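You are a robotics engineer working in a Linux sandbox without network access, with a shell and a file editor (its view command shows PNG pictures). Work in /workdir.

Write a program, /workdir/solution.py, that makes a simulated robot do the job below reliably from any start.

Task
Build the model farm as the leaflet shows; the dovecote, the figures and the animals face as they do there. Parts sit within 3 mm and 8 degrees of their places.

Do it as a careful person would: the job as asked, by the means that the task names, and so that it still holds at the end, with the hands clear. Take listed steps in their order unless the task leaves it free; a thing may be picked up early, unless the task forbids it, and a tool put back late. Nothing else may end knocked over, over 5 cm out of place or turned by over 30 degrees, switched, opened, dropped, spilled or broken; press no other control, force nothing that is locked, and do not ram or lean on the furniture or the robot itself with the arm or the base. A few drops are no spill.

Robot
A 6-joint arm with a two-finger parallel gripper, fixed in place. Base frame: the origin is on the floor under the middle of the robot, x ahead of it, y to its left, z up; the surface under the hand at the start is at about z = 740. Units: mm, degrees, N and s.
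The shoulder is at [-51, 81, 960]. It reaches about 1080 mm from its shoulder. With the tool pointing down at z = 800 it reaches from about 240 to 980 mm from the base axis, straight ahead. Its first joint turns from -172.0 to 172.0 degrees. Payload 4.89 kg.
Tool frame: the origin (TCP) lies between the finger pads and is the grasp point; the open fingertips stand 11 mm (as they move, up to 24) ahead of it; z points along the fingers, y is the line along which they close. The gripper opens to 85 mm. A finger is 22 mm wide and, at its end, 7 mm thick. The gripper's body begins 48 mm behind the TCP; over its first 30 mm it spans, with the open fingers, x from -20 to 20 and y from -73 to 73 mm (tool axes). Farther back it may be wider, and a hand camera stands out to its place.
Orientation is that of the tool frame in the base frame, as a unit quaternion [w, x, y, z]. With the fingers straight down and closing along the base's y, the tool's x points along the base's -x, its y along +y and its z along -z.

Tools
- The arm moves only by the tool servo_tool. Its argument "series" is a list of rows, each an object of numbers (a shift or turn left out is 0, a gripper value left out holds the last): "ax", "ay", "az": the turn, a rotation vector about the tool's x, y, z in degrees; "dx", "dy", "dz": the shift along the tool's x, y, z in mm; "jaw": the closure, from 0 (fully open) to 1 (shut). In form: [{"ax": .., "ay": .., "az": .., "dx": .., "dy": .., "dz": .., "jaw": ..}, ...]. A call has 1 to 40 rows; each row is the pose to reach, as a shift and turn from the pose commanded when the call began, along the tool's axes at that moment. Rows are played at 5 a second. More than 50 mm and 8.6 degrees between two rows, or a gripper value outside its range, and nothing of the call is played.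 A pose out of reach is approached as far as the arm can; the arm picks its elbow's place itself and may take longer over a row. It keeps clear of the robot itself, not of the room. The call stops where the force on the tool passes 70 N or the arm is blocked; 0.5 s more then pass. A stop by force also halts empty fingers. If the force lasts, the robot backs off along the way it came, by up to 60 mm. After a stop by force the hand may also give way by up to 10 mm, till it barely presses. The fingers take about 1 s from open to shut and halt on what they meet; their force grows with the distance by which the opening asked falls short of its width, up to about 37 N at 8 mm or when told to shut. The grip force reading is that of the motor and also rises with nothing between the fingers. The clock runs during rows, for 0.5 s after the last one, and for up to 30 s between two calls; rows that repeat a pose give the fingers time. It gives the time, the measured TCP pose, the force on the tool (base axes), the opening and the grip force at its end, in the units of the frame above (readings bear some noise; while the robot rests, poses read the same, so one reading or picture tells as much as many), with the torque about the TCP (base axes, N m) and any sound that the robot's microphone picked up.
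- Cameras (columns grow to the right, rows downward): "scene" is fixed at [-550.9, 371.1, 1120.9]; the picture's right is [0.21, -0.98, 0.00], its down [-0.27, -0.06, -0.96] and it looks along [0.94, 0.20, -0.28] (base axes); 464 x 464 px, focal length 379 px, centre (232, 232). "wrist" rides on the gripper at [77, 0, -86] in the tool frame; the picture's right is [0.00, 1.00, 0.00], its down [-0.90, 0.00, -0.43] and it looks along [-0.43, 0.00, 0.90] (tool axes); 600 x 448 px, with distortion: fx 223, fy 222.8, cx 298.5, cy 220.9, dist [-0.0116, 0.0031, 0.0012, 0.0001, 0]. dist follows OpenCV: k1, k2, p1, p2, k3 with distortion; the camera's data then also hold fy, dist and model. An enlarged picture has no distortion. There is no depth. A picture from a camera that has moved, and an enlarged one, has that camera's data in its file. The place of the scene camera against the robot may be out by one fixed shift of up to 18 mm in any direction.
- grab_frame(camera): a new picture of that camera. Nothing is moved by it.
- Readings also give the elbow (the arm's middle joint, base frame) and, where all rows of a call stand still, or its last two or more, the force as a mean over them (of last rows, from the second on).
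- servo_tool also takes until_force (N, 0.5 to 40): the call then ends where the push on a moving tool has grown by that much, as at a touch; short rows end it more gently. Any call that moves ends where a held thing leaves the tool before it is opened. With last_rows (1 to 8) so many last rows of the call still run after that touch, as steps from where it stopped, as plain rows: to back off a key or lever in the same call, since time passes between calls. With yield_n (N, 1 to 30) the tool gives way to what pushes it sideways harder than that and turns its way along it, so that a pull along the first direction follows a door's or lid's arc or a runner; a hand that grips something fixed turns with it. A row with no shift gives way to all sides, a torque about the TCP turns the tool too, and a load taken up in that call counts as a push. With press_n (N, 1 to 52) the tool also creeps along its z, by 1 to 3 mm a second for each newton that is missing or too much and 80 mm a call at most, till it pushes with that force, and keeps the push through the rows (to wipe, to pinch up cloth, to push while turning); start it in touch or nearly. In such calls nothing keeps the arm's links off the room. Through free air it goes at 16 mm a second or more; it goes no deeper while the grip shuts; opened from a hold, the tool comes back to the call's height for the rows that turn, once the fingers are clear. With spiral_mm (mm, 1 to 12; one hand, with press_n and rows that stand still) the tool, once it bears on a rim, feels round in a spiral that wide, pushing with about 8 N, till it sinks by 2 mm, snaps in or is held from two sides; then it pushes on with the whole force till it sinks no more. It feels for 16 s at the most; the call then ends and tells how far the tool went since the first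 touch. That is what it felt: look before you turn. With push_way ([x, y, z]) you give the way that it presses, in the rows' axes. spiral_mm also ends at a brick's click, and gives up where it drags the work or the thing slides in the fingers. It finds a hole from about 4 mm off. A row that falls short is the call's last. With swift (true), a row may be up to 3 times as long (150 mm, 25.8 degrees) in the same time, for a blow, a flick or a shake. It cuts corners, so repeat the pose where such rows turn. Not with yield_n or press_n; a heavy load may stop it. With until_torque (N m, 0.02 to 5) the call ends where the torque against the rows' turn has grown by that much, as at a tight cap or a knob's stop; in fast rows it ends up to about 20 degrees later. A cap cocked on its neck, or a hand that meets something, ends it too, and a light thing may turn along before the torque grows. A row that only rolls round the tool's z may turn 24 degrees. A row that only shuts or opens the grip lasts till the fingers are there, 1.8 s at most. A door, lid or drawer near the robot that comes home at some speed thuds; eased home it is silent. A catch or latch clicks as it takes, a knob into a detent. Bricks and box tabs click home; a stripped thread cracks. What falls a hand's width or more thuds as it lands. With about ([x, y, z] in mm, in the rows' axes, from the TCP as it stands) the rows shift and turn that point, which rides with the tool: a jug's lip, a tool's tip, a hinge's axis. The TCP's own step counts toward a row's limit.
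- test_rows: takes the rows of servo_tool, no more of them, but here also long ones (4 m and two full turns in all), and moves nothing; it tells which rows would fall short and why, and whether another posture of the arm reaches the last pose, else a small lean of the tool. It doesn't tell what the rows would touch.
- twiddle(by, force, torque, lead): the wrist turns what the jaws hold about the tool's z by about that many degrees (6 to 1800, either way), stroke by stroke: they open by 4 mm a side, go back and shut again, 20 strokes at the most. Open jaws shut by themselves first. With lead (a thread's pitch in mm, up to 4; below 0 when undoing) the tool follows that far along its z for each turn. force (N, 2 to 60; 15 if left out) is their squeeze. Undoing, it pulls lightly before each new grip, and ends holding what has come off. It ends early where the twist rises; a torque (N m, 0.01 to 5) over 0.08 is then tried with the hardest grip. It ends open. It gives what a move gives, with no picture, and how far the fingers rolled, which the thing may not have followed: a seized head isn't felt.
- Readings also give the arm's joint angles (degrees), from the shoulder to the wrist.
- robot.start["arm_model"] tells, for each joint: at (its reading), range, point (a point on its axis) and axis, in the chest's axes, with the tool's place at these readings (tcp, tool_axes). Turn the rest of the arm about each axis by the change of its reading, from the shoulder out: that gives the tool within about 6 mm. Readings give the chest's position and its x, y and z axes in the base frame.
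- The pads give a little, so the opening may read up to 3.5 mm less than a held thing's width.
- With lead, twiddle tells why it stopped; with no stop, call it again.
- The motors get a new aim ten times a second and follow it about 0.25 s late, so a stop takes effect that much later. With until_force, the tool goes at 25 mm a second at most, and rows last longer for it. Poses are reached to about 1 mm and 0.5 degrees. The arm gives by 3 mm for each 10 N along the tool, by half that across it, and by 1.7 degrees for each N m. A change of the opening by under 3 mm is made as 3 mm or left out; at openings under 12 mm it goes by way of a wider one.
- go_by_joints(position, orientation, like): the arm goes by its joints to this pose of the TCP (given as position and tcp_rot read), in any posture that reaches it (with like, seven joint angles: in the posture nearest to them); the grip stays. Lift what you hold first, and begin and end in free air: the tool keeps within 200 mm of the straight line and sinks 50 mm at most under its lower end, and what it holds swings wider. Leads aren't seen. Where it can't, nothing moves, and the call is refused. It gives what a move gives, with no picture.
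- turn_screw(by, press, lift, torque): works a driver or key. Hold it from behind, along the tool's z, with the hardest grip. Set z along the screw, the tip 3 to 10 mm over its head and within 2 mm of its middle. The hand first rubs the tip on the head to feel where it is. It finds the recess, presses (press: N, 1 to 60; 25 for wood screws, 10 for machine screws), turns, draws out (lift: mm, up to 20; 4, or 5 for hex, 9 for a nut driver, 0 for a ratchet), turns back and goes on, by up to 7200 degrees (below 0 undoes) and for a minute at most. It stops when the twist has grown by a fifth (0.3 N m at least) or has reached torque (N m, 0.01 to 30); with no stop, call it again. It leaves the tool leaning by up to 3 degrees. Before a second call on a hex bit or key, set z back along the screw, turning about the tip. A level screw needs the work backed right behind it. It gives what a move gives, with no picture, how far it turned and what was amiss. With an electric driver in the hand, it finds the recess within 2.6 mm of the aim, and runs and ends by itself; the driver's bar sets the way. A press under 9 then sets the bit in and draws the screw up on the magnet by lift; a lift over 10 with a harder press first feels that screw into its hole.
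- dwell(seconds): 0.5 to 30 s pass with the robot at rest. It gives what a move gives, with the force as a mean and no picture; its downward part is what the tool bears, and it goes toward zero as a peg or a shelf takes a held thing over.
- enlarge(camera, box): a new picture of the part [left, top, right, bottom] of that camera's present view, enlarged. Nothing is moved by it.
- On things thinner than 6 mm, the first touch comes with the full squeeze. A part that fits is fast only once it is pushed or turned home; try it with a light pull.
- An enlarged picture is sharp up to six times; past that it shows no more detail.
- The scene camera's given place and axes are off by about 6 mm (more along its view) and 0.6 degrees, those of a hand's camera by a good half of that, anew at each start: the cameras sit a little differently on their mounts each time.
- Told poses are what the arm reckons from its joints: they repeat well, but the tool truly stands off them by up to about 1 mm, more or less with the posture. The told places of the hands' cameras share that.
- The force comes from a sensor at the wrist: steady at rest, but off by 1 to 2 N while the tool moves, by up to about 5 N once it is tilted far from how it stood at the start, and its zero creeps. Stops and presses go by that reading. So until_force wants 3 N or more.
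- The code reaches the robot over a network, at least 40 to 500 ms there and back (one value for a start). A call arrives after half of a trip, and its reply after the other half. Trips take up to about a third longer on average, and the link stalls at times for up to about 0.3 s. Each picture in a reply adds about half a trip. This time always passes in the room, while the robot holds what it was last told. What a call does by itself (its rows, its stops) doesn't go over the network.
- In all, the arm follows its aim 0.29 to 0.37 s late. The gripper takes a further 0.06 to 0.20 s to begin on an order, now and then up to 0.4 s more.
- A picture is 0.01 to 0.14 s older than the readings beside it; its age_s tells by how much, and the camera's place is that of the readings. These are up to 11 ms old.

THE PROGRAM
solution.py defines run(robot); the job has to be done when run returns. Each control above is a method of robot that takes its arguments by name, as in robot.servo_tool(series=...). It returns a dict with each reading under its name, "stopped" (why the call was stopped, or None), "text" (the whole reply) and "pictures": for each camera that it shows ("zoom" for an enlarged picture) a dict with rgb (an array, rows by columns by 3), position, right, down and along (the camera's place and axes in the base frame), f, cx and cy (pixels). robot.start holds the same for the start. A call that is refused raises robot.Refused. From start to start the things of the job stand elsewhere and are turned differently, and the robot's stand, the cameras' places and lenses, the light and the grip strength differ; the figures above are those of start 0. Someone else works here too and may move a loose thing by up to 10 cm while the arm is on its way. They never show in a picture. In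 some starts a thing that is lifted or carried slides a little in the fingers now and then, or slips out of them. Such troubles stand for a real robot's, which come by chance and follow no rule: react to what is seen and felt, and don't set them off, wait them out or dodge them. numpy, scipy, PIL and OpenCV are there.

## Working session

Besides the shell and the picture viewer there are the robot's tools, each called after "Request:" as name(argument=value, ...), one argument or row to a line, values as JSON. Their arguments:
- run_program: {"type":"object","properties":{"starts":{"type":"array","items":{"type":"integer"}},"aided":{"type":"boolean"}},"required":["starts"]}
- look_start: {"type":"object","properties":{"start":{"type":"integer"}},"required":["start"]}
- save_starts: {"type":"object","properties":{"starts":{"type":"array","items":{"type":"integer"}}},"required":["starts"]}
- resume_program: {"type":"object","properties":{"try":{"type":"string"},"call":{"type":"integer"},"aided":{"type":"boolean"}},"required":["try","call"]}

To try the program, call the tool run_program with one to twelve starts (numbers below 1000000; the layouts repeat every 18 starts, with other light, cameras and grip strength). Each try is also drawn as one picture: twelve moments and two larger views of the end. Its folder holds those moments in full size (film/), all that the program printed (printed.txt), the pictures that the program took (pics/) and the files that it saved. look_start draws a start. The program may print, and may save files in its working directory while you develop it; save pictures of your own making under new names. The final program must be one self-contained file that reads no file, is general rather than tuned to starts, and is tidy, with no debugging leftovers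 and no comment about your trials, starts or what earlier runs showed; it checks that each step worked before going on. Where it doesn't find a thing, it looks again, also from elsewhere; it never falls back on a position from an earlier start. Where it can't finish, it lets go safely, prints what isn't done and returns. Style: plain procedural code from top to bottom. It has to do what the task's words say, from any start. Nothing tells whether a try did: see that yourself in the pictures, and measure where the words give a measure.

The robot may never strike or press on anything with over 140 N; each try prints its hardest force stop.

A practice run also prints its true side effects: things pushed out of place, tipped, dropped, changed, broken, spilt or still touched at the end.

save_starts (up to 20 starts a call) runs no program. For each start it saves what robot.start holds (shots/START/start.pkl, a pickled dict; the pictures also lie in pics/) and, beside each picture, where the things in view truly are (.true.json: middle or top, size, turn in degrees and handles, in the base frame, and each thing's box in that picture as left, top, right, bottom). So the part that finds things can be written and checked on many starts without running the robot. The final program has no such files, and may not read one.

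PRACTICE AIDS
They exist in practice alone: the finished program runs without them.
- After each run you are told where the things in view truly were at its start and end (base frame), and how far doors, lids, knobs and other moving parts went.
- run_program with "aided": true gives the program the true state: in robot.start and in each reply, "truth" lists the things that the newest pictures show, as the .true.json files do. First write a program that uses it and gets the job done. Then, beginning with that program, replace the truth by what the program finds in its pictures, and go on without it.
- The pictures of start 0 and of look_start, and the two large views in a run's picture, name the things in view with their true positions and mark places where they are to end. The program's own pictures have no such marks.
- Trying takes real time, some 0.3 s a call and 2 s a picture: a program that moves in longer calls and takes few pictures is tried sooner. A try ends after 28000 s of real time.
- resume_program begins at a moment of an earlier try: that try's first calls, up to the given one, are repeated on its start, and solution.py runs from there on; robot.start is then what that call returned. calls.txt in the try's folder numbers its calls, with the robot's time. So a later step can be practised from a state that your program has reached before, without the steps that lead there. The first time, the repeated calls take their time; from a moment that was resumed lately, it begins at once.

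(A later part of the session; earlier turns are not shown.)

View /workdir/dev/m2.png

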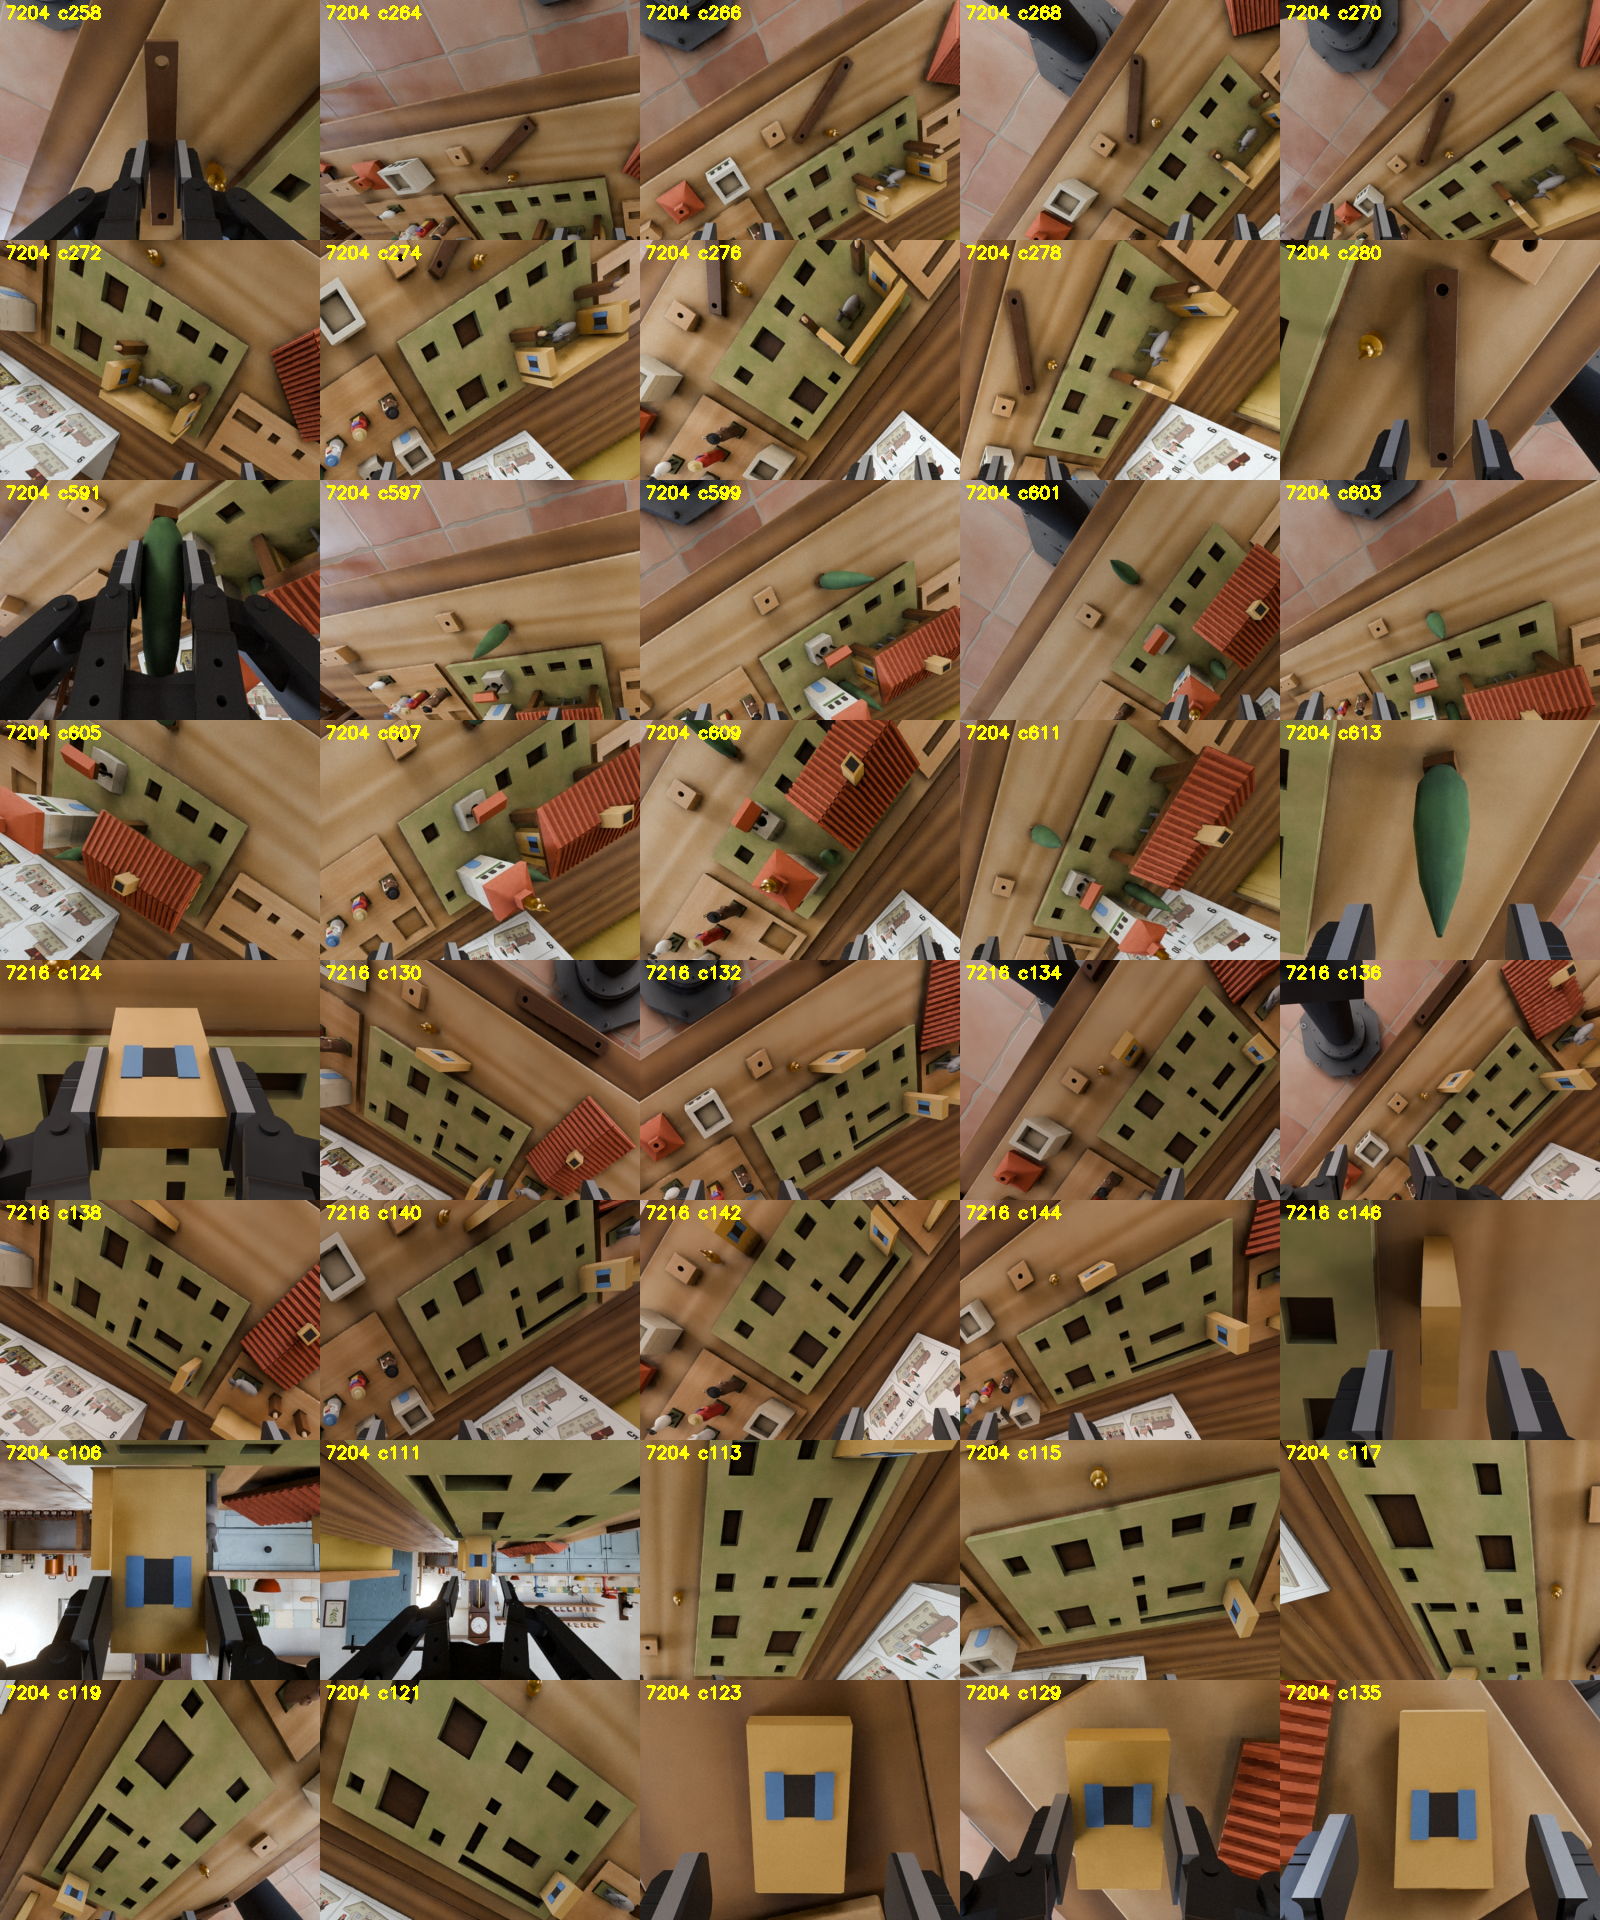

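View /workdir/dev/m3.png

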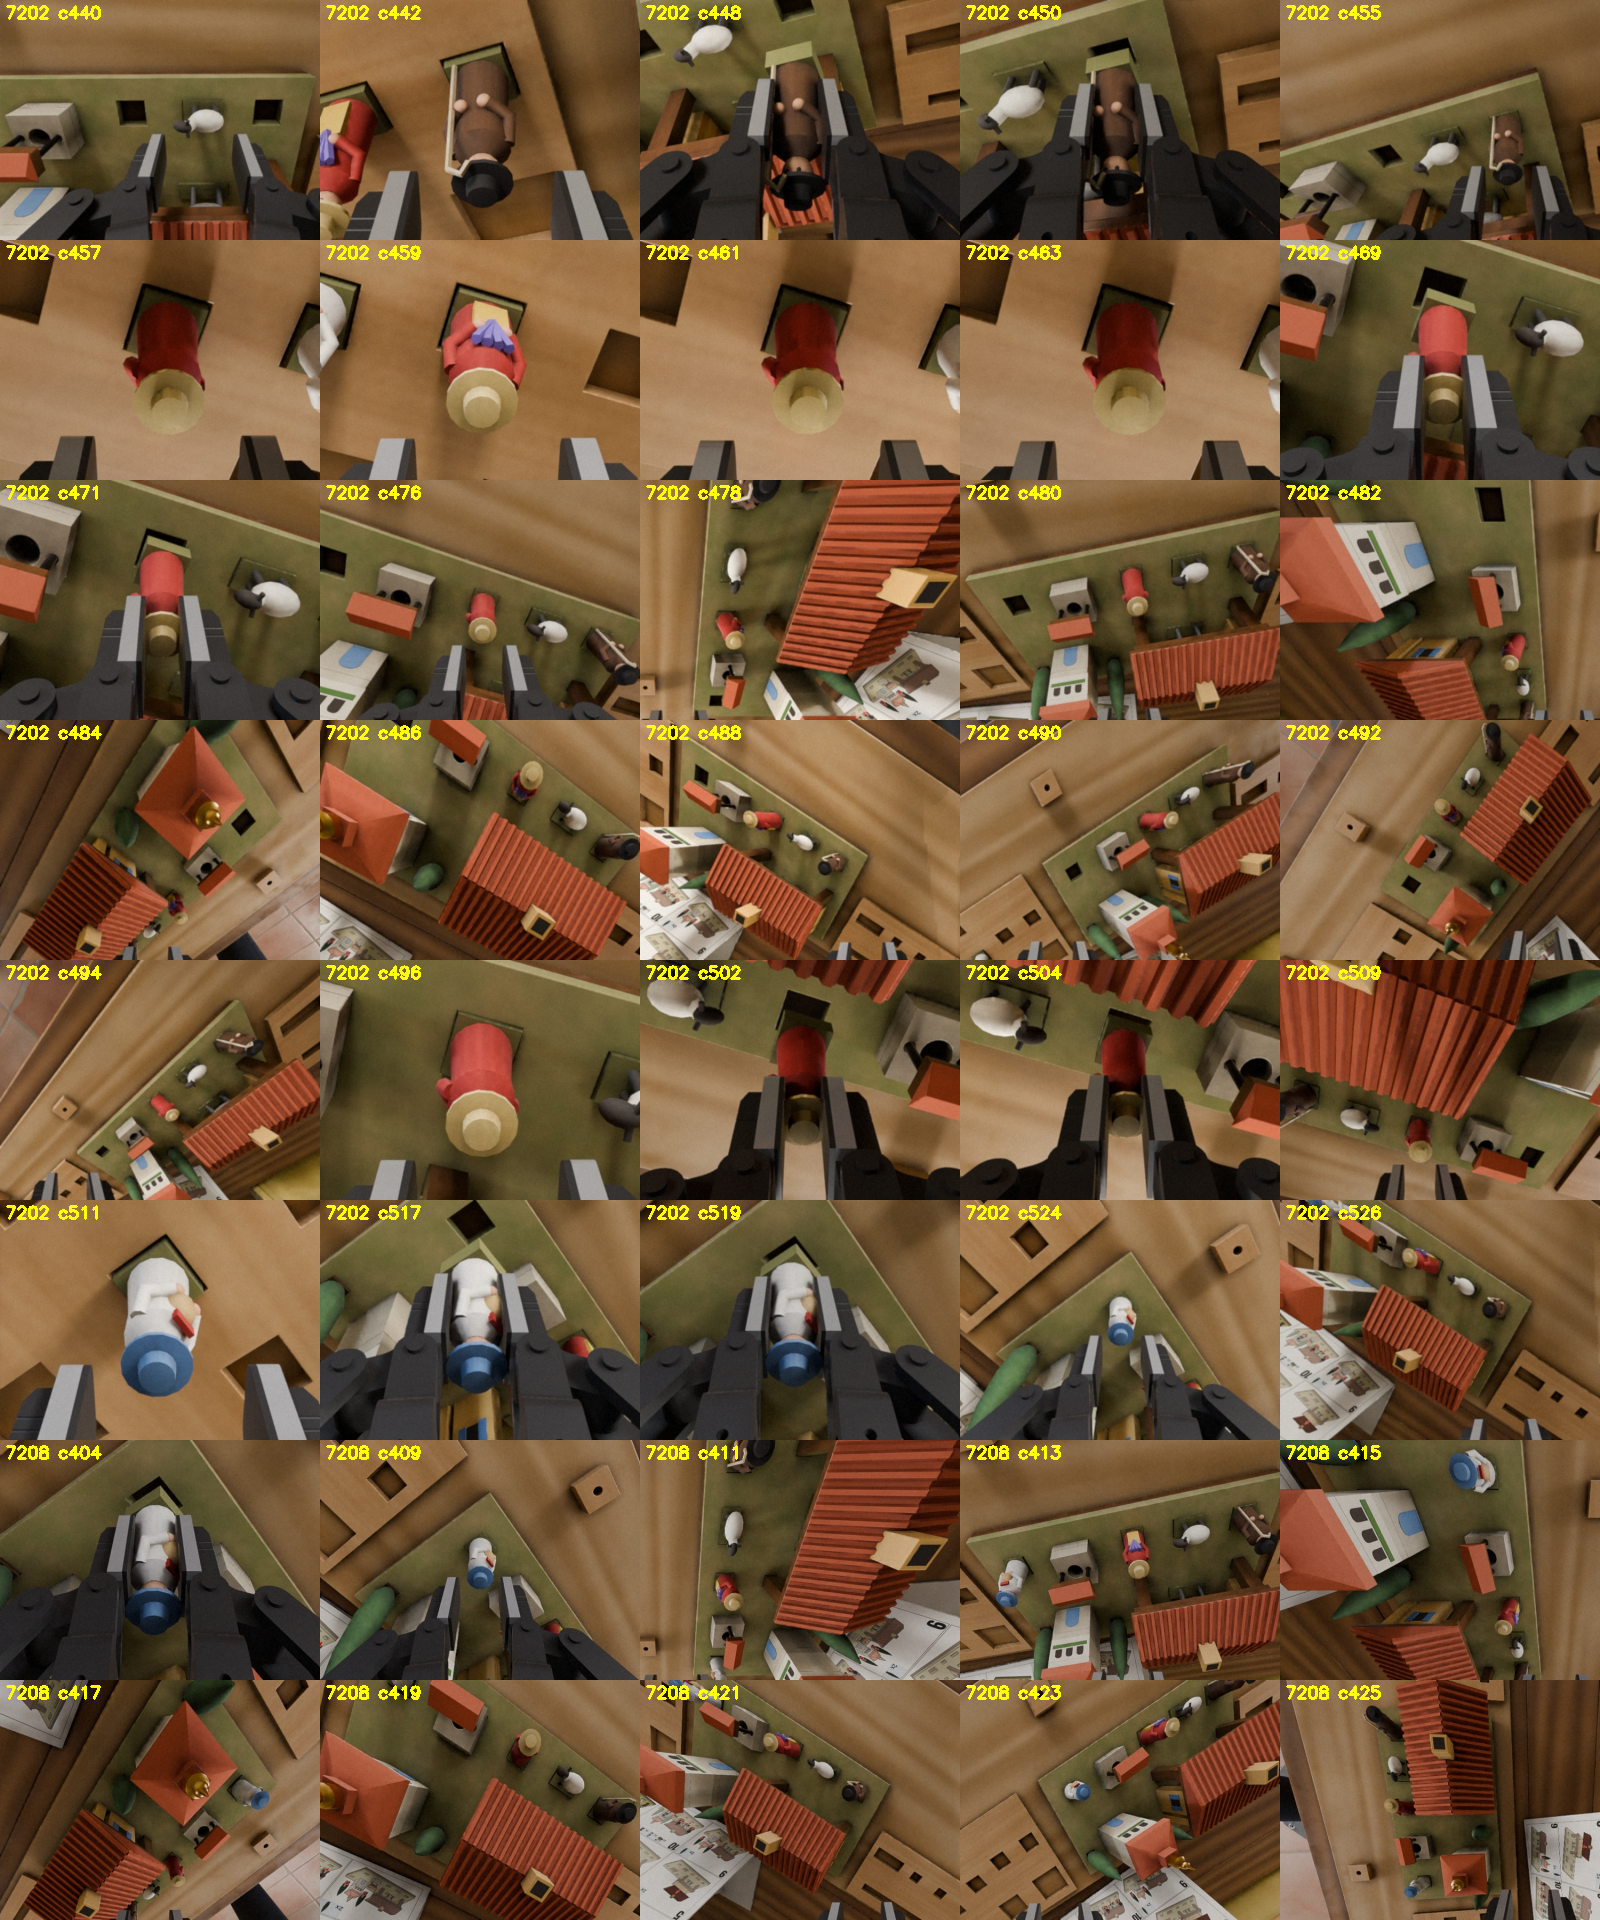

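```bash
cd /workdir/dev; grep -n "def true_facing" -A32 src/*.py; cat src/d_see.py; ls -la facing*.pkl; grep -l "facing" t*.py
```

```text
src/g_search.py:159:def true_facing(kind, T, views, others):
src/g_search.py-160-    """Of the quarter turns of a pose, the one that the part's one-sided marks bear out best."""
src/g_search.py-161-    if len(kind.alike) > 1:
src/g_search.py-162-        return T
src/g_search.py-163-    poses = [T @ turn(Z, yaw) for yaw in (0, 90, 180, 270)]
src/g_search.py-164-    merits = [sum(marks_seen(kind, U, view, others) for view in views) for U in poses]
src/g_search.py-165-    return poses[np.argmax(np.add(merits, (8, 0, 0, 0)))]
src/g_search.py-166-
src/g_search.py-167-
src/g_search.py-168-def lower(job, kind, poses):
src/g_search.py-169-    """Lets each pose down till the part touches what lies below."""
src/g_search.py-170-    poses[:, 2, 3] -= headroom([job.heights], poses, kind.cloud[:len(kind.corners) + 70])[0]
src/g_search.py-171-    return poses
src/g_search.py-172-
src/g_search.py-173-
src/g_search.py-174-def tumble(kind, count):
src/g_search.py-175-    """Random ways in which the part may lie, some of them leaning."""
src/g_search.py-176-    leans = RANDOM.normal(size=(count, 3)) * (14, 14, 0) * (RANDOM.random((count, 1)) < .35)
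src/g_search.py-177-    yaws = RANDOM.uniform(0, 360, (count, 1)) * Z
src/g_search.py-178-    poses = np.array([turn_onto(down, -Z) for down in kind.lies])
src/g_search.py-179-    poses = poses[RANDOM.integers(len(poses), size=count) * (RANDOM.random(count) < .8)]
src/g_search.py-180-    poses[:, :3, :3] = matrices(leans) @ matrices(yaws) @ poses[:, :3, :3]
src/g_search.py-181-    return poses
src/g_search.py-182-
src/g_search.py-183-
src/g_search.py-184-def scatter(job, kind, views, region, count):
src/g_search.py-185-    """Random resting poses that put some spot of the part where the views show edges and its colour."""
src/g_search.py-186-    x, y = (a.ravel() for a in np.meshgrid(*[np.arange(low, high, 5.) for low, high in region]))
src/g_search.py-187-    ground = np.c_[x, y, job.heights.take(cells(np.c_[x, y]))]
src/g_search.py-188-    points = np.vstack([ground + Z * height for height in (6, 18, 36)])
src/g_search.py-189-    spots = RANDOM.integers(SPOTS, size=count)
src/g_search.py-190-    materials, numbers = np.unique(kind.shape.skin.material[spots], return_inverse=True)
src/g_search.py-191-    total, seen = np.zeros((len(materials), len(points))), np.ones(len(points))


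# ---------------------------------------------------------------------------------------------------------- pictures

def make_view(picture):
    """A picture with its camera's pose as told (base frame); place_view() puts it into the farm's frame.

    light holds the picture without its gamma: blur does not shift the edges in that.
    """
    rgb = np.ascontiguousarray(picture["rgb"], np.uint8)
    axes = Rotation.from_matrix(np.array([picture["right"], picture["down"], picture["along"]]).T).as_matrix()
    return SimpleNamespace(told=pose(picture["position"], axes), told_f=picture["f"],
                           centre=np.array([picture["cx"], picture["cy"]]) - .5,
                           rgb=rgb, light=(rgb / np.float32(255)) ** 2.2, edges=None, size=np.array(rgb.shape[1::-1]))


def place_view(view, farm, mount):
    """farm is the farm's pose in the base frame; mount is the camera's error: shift, turn and zoom in percent."""
    view.pose = inverse(farm) @ view.told @ nudge(mount)
    view.eye, view.f = view.pose[:3, 3], view.told_f * (1 + mount[6] / 100)
    return view


def project(view, points):
    local = (points - view.eye) @ view.pose[:3, :3]
    return view.centre + view.f * local[..., :2] / np.maximum(local[..., 2:], 1)


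def in_frame(view, pixels, margin=1):
    return ((pixels >= margin) & (pixels <= view.size - 1 - margin)).all(-1)


def sample(image, pixels):
    """The image's values at an array of pixels, rows by columns by 2."""
    pixels = np.clip(pixels, -9, 9999).astype(np.float32)
    return cv2.remap(image, pixels[..., 0], pixels[..., 1], cv2.INTER_LINEAR, borderMode=cv2.BORDER_REPLICATE)


def in_sight(view, points, others):
    """Which points lie in the picture and behind none of the others, given as (shape, pose, swell)."""
    clear = in_frame(view, project(view, points), 3)
    if not clear.any():
        return clear
    middle = points.mean(0)
    extent = np.linalg.norm(points - middle, axis=1).max()
    way = view.eye - middle
    for shape, T, swell in others:
        offset = apply(T, shape.middle) - middle
        aside = offset - way * np.clip(offset @ way / (way @ way), 0, 1)
        if np.linalg.norm(aside) < shape.radius + extent + 3 and clear.any():
            back = inverse(T)
            clear[clear] = ~hidden(shape, apply(back, points[clear]), apply(back, view.eye), swell)
    return clear


def facing_edges(shape, eye):
    """The numbers of the rim samples that make an edge for this eye, and which of all samples are contours."""
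    rim = shape.rim
    left, right = (rim.left * (eye - rim.at)).sum(1), (rim.right * (eye - rim.at)).sum(1)
    return np.flatnonzero((left * right < 0) | (rim.sharp & (left > 0))), left * right < 0


def outline(shape, T, view, others, most=500):
    """The numbers of the rim samples that should show as edges, and which of these are contours."""
    chosen, contour = facing_edges(shape, apply(inverse(T), view.eye))
    chosen = chosen[:most][in_sight(view, apply(T, shape.rim.at[chosen[:most]]), [(shape, T, -.05)] + others)]
    return chosen, contour[chosen]


def edge_frames(view, points, ways):
    """For points on edges: their pixels, the edges' normals in the picture and the pixels per mm."""
    pixels = project(view, points)
    along = unit(project(view, points + ways * .1) - pixels)
    return pixels, along[:, ::-1] * (1, -1), view.f / ((points - view.eye) @ view.pose[:3, 2])


def find_edges(view, pixels, normals, reach):
    """Looks across each expected edge, up to reach pixels; gives the offset and the contrast of the edge found."""
    steps = np.arange(-np.ceil(reach) - 3, np.ceil(reach) + 3.1, .5)
    line = pixels[:, None] + normals[:, None] * steps[:, None]
    sideways = normals[:, None, ::-1] * (1.5, -1.5)
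    light = np.mean([sample(view.light, line + k * sideways) for k in (-1, 0, 1)], axis=0)
    colours = light ** (1 / 2.2)
    slope, contrast = (np.linalg.norm(ndimage.gaussian_filter1d(profile, 1.6, axis=1, order=1, mode="nearest"), axis=2)
                       for profile in (light, colours))
    contrast = 2 * contrast[:, 1:-1] / (colours.mean((1, 2))[:, None] + .1)
    before, here, after = slope[:, :-2], slope[:, 1:-1], slope[:, 2:]
    peaks = (here >= before) & (here > after) & (np.abs(steps[1:-1]) <= reach + .5)
    merit = peaks * np.sqrt(contrast) * np.exp(-(steps[1:-1] / reach) ** 2)
    best = np.arange(len(pixels)), merit.argmax(1)
    curve = np.minimum(before[best] - 2 * here[best] + after[best], -1e-9)
    offset = steps[1:-1][best[1]] + np.clip(.25 * (before[best] - after[best]) / curve, -.25, .25)
    return offset, contrast[best] * peaks[best]


def fit_pose(shape, T, views, others, reaches=(2, 1.5, 1, .7, .5), slack=None, around=None):
    """Moves a shape till its edges lie on those in the views. Gives its pose and each view's share of matched edges.

    reaches are the search ranges of the rounds in mm. slack says how far the shape is expected to lie from T, as
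    shifts and turns along the axes of the pose around.
    """
    around = pose(apply(T, shape.middle)) if around is None else around
    slack = np.array((10, 10, 10, 20, 20, 20) if slack is None else slack, float)
    start, step, shares = inverse(around) @ T, np.zeros(6), []
    for reach in reaches:
        rates, misses, weights, shares = [], [], [], []
        for view in views:
            chosen, contour = outline(shape, T, view, others + view.hand)
            if len(chosen) < 8:
                shares.append(np.nan)
                continue
            points = apply(T, shape.rim.at[chosen])
            pixels, normals, scale = edge_frames(view, points, shape.rim.way[chosen] @ T[:3, :3].T)
            offset, contrast = find_edges(view, pixels, normals, max(1.5, reach * scale.mean()))
            moved = [around @ nudge(step + .01 * e) @ start for e in np.eye(6)]
            rates.append(np.array([((project(view, apply(M, shape.rim.at[chosen])) - pixels) * normals).sum(1) * 100
                                   for M in moved]).T / scale[:, None])
            misses.append(offset / scale)
            trust = np.clip(contrast / .06 - .15, 0, 1)
            weight = np.where(contour, 1, .5) * np.minimum(1, scale.mean() / 3)
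            weights.append(trust * weight)
            hit = np.abs(offset) < np.maximum(1, .45 * scale)
            shares.append(float(np.average(hit * np.minimum(1, trust * 3), weights=weight)))
        if not rates:
            break
        rates, misses, weights = np.vstack(rates), np.concatenate(misses), np.concatenate(weights)
        change = np.zeros(6)
        for width in (reach, .6 * reach, .4 * reach, .35 * reach):
            w = weights / (1 + ((misses - rates @ change) / width) ** 2) ** 2
            change = np.linalg.solve(rates.T @ (rates * w[:, None]) + np.diag(slack ** -2.),
                                     rates.T @ (w * misses) - step / slack ** 2)
        step = step + change
        T = around @ nudge(step) @ start
    return T, np.array(shares)


def mean_share(shares, unseen=.5):
    """The mean over the views that showed the shape, or a stand-in if none did."""
    return np.nanmean(shares) if np.isfinite(shares).any() else unseen
-rw-r--r-- 1 agent agent  48407 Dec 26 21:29 facing.pkl
-rw-r--r-- 1 agent agent 289460 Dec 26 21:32 facing2.pkl
t28.py
t32.py
t33.py
t34.py
t35.py
```

```bash
cd /workdir/dev; cat src/g_search.py
```

```text
# ------------------------------------------------------------------------------------------------------------ search

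# Colours as logarithms against the plate's green: brightness and its spread; then for red and for blue against green
# the mean, its change with brightness and the spread.
COLOURS = [(OCHRE, -.01, .31, .15, -.21, .023, -.11, .56, .057), (TILE, -.23, .40, .43, -.24, .070, .08, .18, .059),
           (WALNUT, -.68, .25, .24, .03, .042, .04, -.10, .080), (WALNUT, -.32, .25, .15, -.27, .027, .18, .31, .045),
           (STONE, .13, .27, .02, -.14, .026, .21, .18, .039), (RECESS, -.15, .35, .04, -.05, .030, .18, .10, .043),
           (BRASS, -.27, .34, .20, -.25, .041, -.23, .60, .199), (LEAF, -.25, .34, -.23, .02, .072, .07, .05, .046),
           (MOSS, -.41, .32, -.01, -.02, .038, .05, .01, .071), (GREY, -.02, .27, .01, -.14, .028, .28, .15, .044),
           (WHITE, .24, .27, -.01, -.19, .041, .26, .20, .054), (BLACK, -.60, .35, 0, 0, .052, .26, .01, .079),
           (BLUE, .02, .24, -.24, .09, .087, .49, -.08, .082), (RED, -.30, .37, .56, -.41, .157, .20, .11, .080),
           (CLOAK, -.42, .32, .17, -.04, .032, .14, .04, .046), (STRAW, .13, .25, .09, -.23, .037, .10, .27, .071),
           (LILAC, .22, .20, .02, -.19, .042, .56, -.34, .122), (GRASS, -.01, .15, 0, 0, .020, 0, .13, .030),
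           (WOOD, -.09, .21, .17, -.21, .030, .06, .19, .060), (WOOD, -.42, .18, .20, -.09, .026, .01, -.04, .053)]
BLANK = 64 ** 3
WEIGHTS = np.array([.2, 1])  # of colours and edges


def colour_table(views):
    """For each material and colour code: the log odds that the colour shows this material and not the bare ground."""
    lawn = np.array([(x, y, PLATE_TOP) for x in range(-145, 145, 10) for y in (-80, -35, -22)])
    pixels = [project(view, lawn) for view in views]
    green = np.median(np.vstack([sample(view.rgb, p[None])[0][in_frame(view, p)] for view, p in zip(views, pixels)]), 0)
    r, g, b = np.log((np.indices((64, 64, 64)).reshape(3, -1).T * 4 + 42) / (green + 40)).T
    likely = np.zeros((WOOD + 1, BLANK), np.float32)
    for material, bright, spread0, red, slope1, spread1, blue, slope2, spread2 in COLOURS:
        light = (r + g + b) / 3 - bright
        misfit = ((light / spread0) ** 2 + ((r - g - red - slope1 * light) / spread1) ** 2
                  + ((b - g - blue - slope2 * light) / spread2) ** 2)
        likely[material] += (1 + misfit / 6) ** -4.5 / (spread0 * spread1 * spread2)
    return np.pad(np.clip(np.log(likely / (.5 * likely[WOOD] + .3 * likely[GRASS] + 4)), -2, 2), ((0, 0), (0, 1)))


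def obstacles(job, without=None):
    """All known things but one part, as in_sight() takes them."""
    return [(job.furniture, np.eye(4), -.1)] + [(part.kind.shape, part.pose, .5) for part in job.parts
                                                if part is not without and part.pose is not None]


def stroke(direction, half):
    """A small picture of a line through its middle."""
    x, y = np.meshgrid(*[np.arange(-half, half + 1)] * 2)
    across, along = y * np.cos(direction) - x * np.sin(direction), x * np.cos(direction) + y * np.sin(direction)
    return (np.maximum(1 - np.abs(across), 0) * (np.abs(along) <= half + .3)).astype(np.float32)


def edge_maps(rgb):
    """For eight directions: each pixel's distance from a crisp edge that runs that way. Also the edges' density."""
    logs = np.log(rgb + np.float32(45))
    ways = np.arange(8, dtype=np.float32) * np.pi / 8
    slopes = []
    for blur in (1.1, 3.5):
        dx, dy = (cv2.Sobel(cv2.GaussianBlur(logs, (0, 0), blur), -1, 1 - k, k) / 8 for k in (0, 1))
        across = [cv2.filter2D(dy * np.cos(a) - dx * np.sin(a), -1, stroke(a, 3) / stroke(a, 3).sum()) for a in ways]
        slopes.append(np.sqrt([cv2.transform(slope ** 2, np.ones((1, 3))) for slope in across]))
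    fine, coarse = slopes
    crisp = (fine - coarse > max(.007, 4 * np.percentile(fine[:, ::5, ::5], 25))) & (fine > .85 * fine.max(0))
    edges = crisp & [slope >= cv2.dilate(slope, np.uint8(stroke(a + np.pi / 2, 2) > .4))
                     for a, slope in zip(ways, fine)]
    maps = np.array([cv2.distanceTransform(np.uint8(~edge), cv2.DIST_L2, 3) for edge in edges])
    return np.minimum(maps * 4, 255).astype(np.uint8), cv2.GaussianBlur(np.float32(np.any(edges, 0)), (0, 0), 7)


def prepare(job, views, covers):
    """Gives each view its edge maps and a colour code for each pixel. The furniture's edges are left blank, and so is
    what the hand or one of the covers may fill."""
    for view in views:
        if view.edges is None:
            view.edges, view.density = edge_maps(view.rgb)
        r, g, b = (cv2.GaussianBlur(view.rgb, (0, 0), .8) >> 2).astype(np.int32).transpose(2, 0, 1)
        view.codes = np.ascontiguousarray(r << 12 | g << 6 | b)
        blank = np.zeros(r.shape, np.uint8)
        blank.put(pixel_numbers(view, project(view, job.seams)), 1)
        for shape, T, _ in covers + view.hand + [job.leaflet]:
            for corners in shape.corners:
                pixels = np.clip(project(view, apply(T, corners)), -9999, 9999).round().astype(np.int32)
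                cv2.fillConvexPoly(blank, cv2.convexHull(pixels), 1)
        view.codes[cv2.dilate(blank, np.ones((5, 5), np.uint8)) > 0] = BLANK
        view.codes[[0, -1]] = view.codes[:, [0, -1]] = BLANK


def pixel_numbers(view, pixels):
    pixels = np.clip(pixels + .5, 0, view.size - 1).astype(np.int32)
    return pixels[..., 1] * view.size[0] + pixels[..., 0]


def likeness(job, kind, poses, views, count=SPOTS, reach=2.):
    """For each pose: the mean log odds of the colours where the part would show in the prepared views, and the share
    of its edges that have an edge within reach."""
    skin, rim = kind.shape.skin, kind.shape.rim
    middles = spread(poses, kind.centre[None])[:, 0]
    totals, weights = np.zeros((2, len(poses))), np.full((2, len(poses)), .03 * count)
    for view in views:
        near = np.flatnonzero(in_frame(view, project(view, middles)))
        sights = (np.einsum("pji,pj->pi", poses[near, :3, :3], view.eye - middles[near]) @ SIGHTS.T).argmax(1)
        points = spread(poses[near], skin.at[:count])
        weight = kind.showing[sights, :count] * (points[..., 2] > job.ground.take(cells(points)) - 1)
        codes = view.codes.take(pixel_numbers(view, project(view, points)))
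        totals[0, near] += (weight * job.colours[skin.material[:count], codes]).sum(1)
        weights[0, near] += weight.sum(1)
        lines = kind.lines[sights, :count]
        pixels = project(view, spread(poses[near], rim.at[lines]))
        along = project(view, spread(poses[near], (rim.at + rim.way)[lines])) - pixels
        numbers = pixel_numbers(view, pixels)
        ways = np.rint(np.arctan2(along[..., 1], along[..., 0]) * 8 / np.pi).astype(np.int32) % 8
        scale = view.f / np.linalg.norm(middles[near] - view.eye, axis=1, keepdims=True)
        misses = view.edges.take(ways * view.codes.size + numbers) / (4 * reach * scale)
        weight = np.where(view.codes.take(numbers) == BLANK, 0, 1)
        totals[1, near] += (weight / (1 + misses ** 2)).sum(1)
        weights[1, near] += .25 * count + .75 * weight.sum(1)
    return totals / weights


def views_of(kind, T, views):
    return [view for view in views if in_frame(view, project(view, apply(T, kind.centre)), 5)]


def judge(job, kind, T, views, others, **options):
    """Fits a pose to the prepared views. Gives a merit from edges and colours, and the pose."""
    views = views_of(kind, T, views)
    T, shares = fit_pose(kind.shape, T, views, others, **options)
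    if np.isnan(shares).all():
        return -1., T
    return np.nanmean(shares) + .2 * likeness(job, kind, T[None], views)[0, 0] - .3 * (np.isfinite(shares).sum() < 2), T


def levelled(kind, T):
    """The pose, turned about the part's centre till it has a face to lie on at the bottom."""
    middle = apply(T, kind.centre)
    return pose(middle) @ turn_onto(min(kind.lies @ T[:3, :3].T, key=lambda way: way[2]), -Z) @ pose(-middle) @ T


def settle(job, kind, fit, views, others):
    """Lays a fitted pose level if it nearly is and the views agree."""
    merit, T = fit[0], levelled(kind, fit[1])
    tilt = np.linalg.norm(turn_vector(T @ inverse(fit[1])))
    if tilt > (24 if kind.build is finial else 12):
        return fit
    sink = headroom([job.heights], T[None], kind.cloud)[0, 0]
    level = judge(job, kind, raised(T, -sink) if abs(sink) < 5 else T, views, others,
                  reaches=(2, 1.2, .8), slack=(3, 3, .05 if abs(sink) < 5 else 1, .01, .01, 5))
    return level if level[0] > merit - (.15 if tilt < 3 else .07) else fit


def marks_seen(kind, T, view, others):
    """How many more of a part's one-sided marks are found than missed. Those on its other edges tell nothing."""
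    rim, chosen = kind.shape.rim, outline(kind.shape, T, view, others + view.hand, 1500)[0]
    marked = kind.marks[chosen]
    if marked.sum() < 4 or marked.all():
        return 0
    pixels, normals, scale = edge_frames(view, apply(T, rim.at[chosen]), rim.way[chosen] @ T[:3, :3].T)
    offset, contrast = find_edges(view, pixels, normals, max(1.5, 1.2 * scale.mean()))
    found = (np.abs(offset) < np.maximum(1, .6 * scale)) * np.clip(contrast / .06 - .15, 0, 1)
    return (found - .4)[marked & (cdist(pixels, pixels[~marked]).min(1) > np.maximum(2, 1.3 * scale))].sum()


def true_facing(kind, T, views, others):
    """Of the quarter turns of a pose, the one that the part's one-sided marks bear out best."""
    if len(kind.alike) > 1:
        return T
    poses = [T @ turn(Z, yaw) for yaw in (0, 90, 180, 270)]
    merits = [sum(marks_seen(kind, U, view, others) for view in views) for U in poses]
    return poses[np.argmax(np.add(merits, (8, 0, 0, 0)))]


def lower(job, kind, poses):
    """Lets each pose down till the part touches what lies below."""
    poses[:, 2, 3] -= headroom([job.heights], poses, kind.cloud[:len(kind.corners) + 70])[0]
    return poses


def tumble(kind, count):
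    """Random ways in which the part may lie, some of them leaning."""
    leans = RANDOM.normal(size=(count, 3)) * (14, 14, 0) * (RANDOM.random((count, 1)) < .35)
    yaws = RANDOM.uniform(0, 360, (count, 1)) * Z
    poses = np.array([turn_onto(down, -Z) for down in kind.lies])
    poses = poses[RANDOM.integers(len(poses), size=count) * (RANDOM.random(count) < .8)]
    poses[:, :3, :3] = matrices(leans) @ matrices(yaws) @ poses[:, :3, :3]
    return poses


def scatter(job, kind, views, region, count):
    """Random resting poses that put some spot of the part where the views show edges and its colour."""
    x, y = (a.ravel() for a in np.meshgrid(*[np.arange(low, high, 5.) for low, high in region]))
    ground = np.c_[x, y, job.heights.take(cells(np.c_[x, y]))]
    points = np.vstack([ground + Z * height for height in (6, 18, 36)])
    spots = RANDOM.integers(SPOTS, size=count)
    materials, numbers = np.unique(kind.shape.skin.material[spots], return_inverse=True)
    total, seen = np.zeros((len(materials), len(points))), np.ones(len(points))
    for view in views:
        pixels = pixel_numbers(view, project(view, points))
        shown = np.flatnonzero(view.codes.take(pixels) != BLANK)
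        total[:, shown] += (job.colours[materials[:, None], view.codes.take(pixels[shown])]
                            + 20 * np.minimum(view.density.take(pixels[shown]), .1) - 1)
        seen[shown] += 1
    poses = tumble(kind, count)
    poses[:, :3, 3] = -np.einsum("pij,pj->pi", poses[:, :3, :3], kind.shape.skin.at[spots])
    for number, chance in enumerate(np.exp(2.5 * (total + 1) / seen) * (seen > 1) + 1e-9):
        poses[numbers == number, :3, 3] += RANDOM.choice(points, (numbers == number).sum(), p=chance / chance.sum())
    return lower(job, kind, poses)


def jiggle(kind, poses, size):
    """Random changes of the poses: mostly small, now and then a quarter or half turn or a wholly new way to lie."""
    count = len(poses)
    sizes = size * RANDOM.choice((.3, .6, 1), (count, 1))
    levers = np.maximum(np.ptp(kind.corners, axis=0)[[[1, 0, 0], [2, 2, 1]]].max(0) / 2, 12)
    turns = RANDOM.normal(size=(count, 3)) * sizes * 50 / levers
    turns = np.einsum("pij,pj->pi", poses[:, :3, :3], turns)
    turns[RANDOM.random(count) < .5, :2] = 0
    axes = np.eye(3)[RANDOM.integers(3, size=count)]
    flips = axes * RANDOM.choice((0, 90, 180, 270), (count, 1), p=(.85, .04, .07, .04))
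    moved = poses.copy()
    moved[:, :3, :3] = matrices(turns) @ poses[:, :3, :3] @ matrices(flips)
    fresh = RANDOM.random(count) < size / 30
    moved[fresh, :3, :3] = tumble(kind, fresh.sum())[:, :3, :3]
    moved[:, :3, 3] += (poses - moved)[:, :3, :3] @ kind.shape.middle + RANDOM.normal(size=(count, 3)) * sizes
    return moved


def distance(kind, T, U):
    """How far the part's corners move from one pose to the other, at the most; poses that look alike count as one."""
    return np.linalg.norm(spread(U @ np.array(kind.alike), kind.corners) - apply(T, kind.corners), axis=2).max(1).min()


def distinct(kind, poses, merits):
    """The five best poses that differ from each other."""
    best = []
    for T in poses[np.argsort(-merits)[:300]]:
        if len(best) < 5 and all(distance(kind, T, U) > 6 for U in best):
            best.append(T)
    return best


def search(job, kind, views, region):
    """Improves many random poses step by step; no place may take up more than a part of them. Gives the best few."""
    def rate(poses, count, reach):
        on_leaflet = job.ground.take(cells(spread(poses, kind.centre[None])[:, 0])) > 35
        return WEIGHTS @ likeness(job, kind, poses, views, count, reach) - on_leaflet

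    poses = scatter(job, kind, views, region, 15000)
    merits = rate(poses, 30, 5)
    for keep, count, size, rounds in ((900, 30, 8, 3), (380, 45, 5, 4), (170, 80, 3, 5), (80, 150, 1.6, 5)):
        poses = poses[np.argsort(-merits)[:3000]]
        middles = spread(poses, kind.shape.middle[None])[:, 0]
        rivals = np.tril(cdist(middles, middles) < 35, -1).sum(1)
        poses = poses[rivals < keep / 4][:keep]
        for _ in range(rounds):
            tries = np.vstack([poses, lower(job, kind, jiggle(kind, np.tile(poses, (6, 1, 1)), size))])
            merits = rate(tries, count, .8 + size * .4).reshape(7, -1)
            poses, merits = tries[merits.argmax(0) * len(poses) + np.arange(len(poses))], merits.max(0)
    return distinct(kind, poses, merits)


def sits(kind, T, place):
    """Tells whether a part at this pose is in a place. The canopy may lean there."""
    return kind is place.kind and distance(kind, T, place.pose) < (10 if kind.build is canopy else 4.5)


def sitter(job, place):
    """The part that sits in a place, or None."""
    return next((part for part in job.parts if part.pose is not None and sits(part.kind, part.pose, place)), None)


def overlaps(job, part, T):
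    """Tells whether the part at this pose would be inside another part, by more than its tenon. In its place it may be
    inside the parts that it bears."""
    if any(place.tries and sits(part.kind, T, place) and sitter(job, place) is None for place in job.places):
        return False
    points = part.kind.shape.skin.at[:200]
    points = apply(T, points[points[:, 2] > part.kind.depth])
    return any((gaps(shape, apply(inverse(U), points)).min(1) < -1.5).mean() > .06
               or np.linalg.norm(apply(U, shape.middle) - apply(T, part.kind.shape.middle)) < 6
               for shape, U, _ in obstacles(job, part)[1:] if np.linalg.norm(U[:3, 3] - T[:3, 3]) < 170)


def borne(job, kind, T):
    """Tells whether the part at this pose touches known things on all sides of its centre, and so can rest there."""
    points = apply(T, kind.cloud)
    touching = (points - apply(T, kind.centre))[points[:, 2] < job.wide[1].take(cells(points)) + 3]
    ways = np.array([apply(turn(Z, heading), X) for heading in range(0, 360, 30)])
    return len(touching) > 0 and (touching @ ways.T).max(0).min() > -8


def choose(job, part, guesses, views, least, **options):
    """Gives the part the best of the guessed poses, if the views bear it out. Gives the best one's merit and pose.

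    A place that the part may have been set into needs less proof, a pose in which nothing known bears it needs more.
    """
    others = obstacles(job, part)
    fits = [judge(job, part.kind, T, views, others, **options) for T in guesses]
    fits = sorted([fit for fit in fits if not overlaps(job, part, fit[1])],
                  key=lambda fit: -fit[0] - .15 * borne(job, part.kind, fit[1]))
    trace(job, "choose", part.kind.name, *[f"{m:.2f}{'' if borne(job, part.kind, T) else 'F'} {T[:3, 3].round()} t{angle(T[:3, 2], Z):.0f} y{np.degrees(np.arctan2(T[1, 0], T[0, 0])):.0f};" for m, T in fits])  # DEV
    merit, T = fits[0] if fits else (-1, np.eye(4))
    if any(place.tries and sits(part.kind, T, place) for place in job.places):
        least = min(least, .58)
    elif not borne(job, part.kind, T):
        least = .95
    if merit > least:
        part.pose = true_facing(part.kind, settle(job, part.kind, fits[0], views, others)[1], views, others)
    return merit, T


def usual_poses(job, kind):
    """A part's poses in its slots, and in each place where it may have been set: fully home, or cocked on the rim."""
    yaws, mouth = range(0, 360, 90)[:4 // len(kind.alike) + 1], pose(kind.depth * Z)
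    seats = kind.play + [raised(mouth @ turn(axis, 13) @ inverse(mouth), 5) for axis in (X, -X, Y, -Y)]
    return ([pose((*slot, 0)) @ turn(Z, yaw) for slot in kind.slots for yaw in yaws]
            + [place.pose @ T for place in job.places if place.kind is kind and place.tries for T in seats])


def find_parts(job, views, region, least=.68):
    """Looks for all lost parts in the views, large ones first: in their slots and places, then where they were last
    and anywhere in the region. There, a find with a middling merit is noted as a hint, to be looked at closely."""
    lost = sorted([part for part in job.parts if part.pose is None], key=lambda part: -len(part.kind.shape.skin.at))
    map_heights(job)
    prepare(job, views, [])
    for part in lost:
        part.hint = None
        usual = np.reshape([T for T in usual_poses(job, part.kind) if not overlaps(job, part, T)], (-1, 4, 4))
        usual = usual[np.argsort(-WEIGHTS @ likeness(job, part.kind, usual, views))[:5]]
        choose(job, part, usual, views, least + .02, reaches=(3, 2, 1.2, .8), slack=(2, 2, .3, .7, .7, 2))
    for part in [part for part in lost if part.pose is None]:
        map_heights(job)
        prepare(job, views, obstacles(job)[1:])
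        guesses = search(job, part.kind, views, region) + ([] if part.last is None else [part.last])
        merit, T = choose(job, part, guesses, views, least, reaches=(3, 2, 1.2, .8))
        part.hint = T if .45 < merit < 1 and borne(job, part.kind, T) else None
    map_heights(job)
```

```bash
cd /workdir/dev; for f in t32.py t34.py t35.py; do echo "== $f"; cat $f; done
```

```text
== t32.py
# facing data: for true pose and its quarter turns: mark hits, mark count, overall share
from lib import *
import re, collections
parts,places=make_parts(model(plate(),area=1e4)); K={p.kind.name:p.kind for p in parts}
def data(kind,T,view,others):
    out=[]
    for y in (0,90,180,270):
        U=T@turn(Z,y); rim=kind.shape.rim; chosen=outline(kind.shape,U,view,others+view.hand,1500)[0]; marked=kind.marks[chosen]; h=n=0
        if marked.sum()>3 and not marked.all():
            p,nn,sc=edge_frames(view,apply(U,rim.at[chosen]),rim.way[chosen]@U[:3,:3].T)
            o,c=find_edges(view,p,nn,max(1.5,1.2*sc.mean())); f=((np.abs(o)<np.maximum(1,.6*sc))*np.clip(c/.06-.15,0,1)); use=marked&(cdist(p,p[~marked]).min(1)>np.maximum(2,1.3*sc)); h,n=f[use].sum(),use.sum()
        out.append((h,n,1))
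    return np.array(out)
R=[]
F=[(solid(furniture()),np.eye(4),-.1)]
for d in sys.argv[1:]:
    run=d.split('/')[-1]; placed=[]
    for l in open(d+'/trace.txt'):
        if l.startswith('  snap'): snap=int(l.split()[1])
        m=re.search(r'PLAN (.*) (True|False) (.*)',l)
        if m: n=[float(x) for x in re.findall(r'-?\d+\.?\d*',m[3])]; k=K[m[1]]; fr,to=np.array(n[-6:-3]),np.array(n[-3:]); stage=0
        if '] down' in l: stage=1
        if '] there' in l:
            if stage: placed.append((k.shape,pose(to),.5))
            if len(k.alike)>1: continue
            if not stage and not any(np.linalg.norm(fr[:2]-s)<3 for s in k.slots): continue
            v=loadv(run,snap); oth=F+(placed[:-1] if stage else placed)
            T,sh=fit_pose(k.shape,pose(to if stage else fr),[v],oth,(2.5,1.5,1,.7),(1,1,.5,.5,.5,2))
            if sh[0]>.55: R.append((run,snap,k.name,stage,data(k,T,v,oth)))
pickle.dump(R,open('facing.pkl','wb')); print(len(R))
== t34.py
# facing data in groups of views (surveys and look-arounds)
from lib import *
import re, collections
parts,places=make_parts(model(plate(),area=1e4)); K={p.kind.name:p.kind for p in parts}
def data(kind,T,view,others):
    out=[]
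    for y in (0,90,180,270):
        U=T@turn(Z,y); rim=kind.shape.rim; chosen=outline(kind.shape,U,view,others+view.hand,1500)[0]; marked=kind.marks[chosen]; h=n=0
        if marked.sum()>3 and not marked.all():
            p,nn,sc=edge_frames(view,apply(U,rim.at[chosen]),rim.way[chosen]@U[:3,:3].T)
            o,c=find_edges(view,p,nn,max(1.5,1.2*sc.mean())); f=((np.abs(o)<np.maximum(1,.6*sc))*np.clip(c/.06-.15,0,1)); use=marked&(cdist(p,p[~marked]).min(1)>np.maximum(2,1.3*sc)); h,n=f[use].sum(),use.sum()
        out.append((h,n,1))
    return np.array(out)
R=[]
F=[(solid(furniture()),np.eye(4),-.1)]
cands=[(p.kind,p.pose) for p in places]+[(k,pose((*s,0))) for k in K.values() for s in k.slots]+[(K['dovecote loft'],pose((200,-150,0)))]
for d in sys.argv[1:]:
    run=d.split('/')[-1]; snaps=[]; groups=[]
    for l in open(d+'/trace.txt'):
        if l.startswith('  snap'): snaps.append(int(l.split()[1]))
        elif l.startswith('['):
            if '] plate' in l and len(snaps)>=4 and snaps[0]>20: groups.append(snaps)
            if 'routes' not in l: snaps=[]
    for g in groups[:1]+groups[1:][::max(1,len(groups)//8)]+groups[-1:]:
        vs=[loadv(run,n) for n in g]; here=[]
        for k,T in cands:
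            w=views_of(k,T,vs)
            if len(w)<2: continue
            U,sh=fit_pose(k.shape,T,w,F,(1.5,1,.8),(1,1,.3,.7,.7,2))
            if mean_share(sh,0)>.5: here.append((k,U,w))
        for k,T,w in here:
            if len(k.alike)>1: continue
            oth=F+[(q.shape,U,.5) for q,U,_ in here if U is not T]
            T,sh=fit_pose(k.shape,T,w,oth,(1.5,1,.8),(1,1,.3,.7,.7,2))
            if mean_share(sh,0)>.62 and np.isfinite(sh).sum()>1: R.append((run,g[-1],k.name,int(T[2,3]>5),np.array([data(k,T,v,oth) for v in w])))
pickle.dump(R,open('facing2.pkl','wb')); print(len(R))
== t35.py
import pickle, numpy as np, collections
R=pickle.load(open('facing2.pkl','rb'))
def M(D,base): return ((D[...,0]-base*D[...,1])*(D[...,1]>3)).sum(0)
for base in (.3,.4,.5,.55):
  for bias in (5,10,20):
    ff=collections.Counter(); miss=collections.Counter(); n=collections.Counter()
    for run,snap,name,stage,D in R:
        m=M(D,base); n[name]+=1; ff[name]+=m[1:].max()>m[0]+bias
        miss[name]+=any((m+bias*np.eye(4)[p]).argmax()!=0 for p in (1,2,3))
    print(base,bias,'false',{k[:8]+k[-1]:int(v) for k,v in ff.items() if v},'| unfixed',{k[:8]+k[-1]:int(v) for k,v in miss.items() if v})
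print(n)
for name in n:
    D=np.concatenate([r[4] for r in R if r[2]==name])
    print(name,[(f'{lo}-{hi}',round(d[:,0,0].sum()/max(1,d[:,0,1].sum()),2),round(d[:,1:,0].sum()/max(1,d[:,1:,1].sum()),2)) for lo,hi in((0,1.3),(1.3,1.8),(1.8,2.5),(2.5,9)) for d in [D[(D[:,0,2]>lo)&(D[:,0,2]<=hi)]] if len(d)])
```

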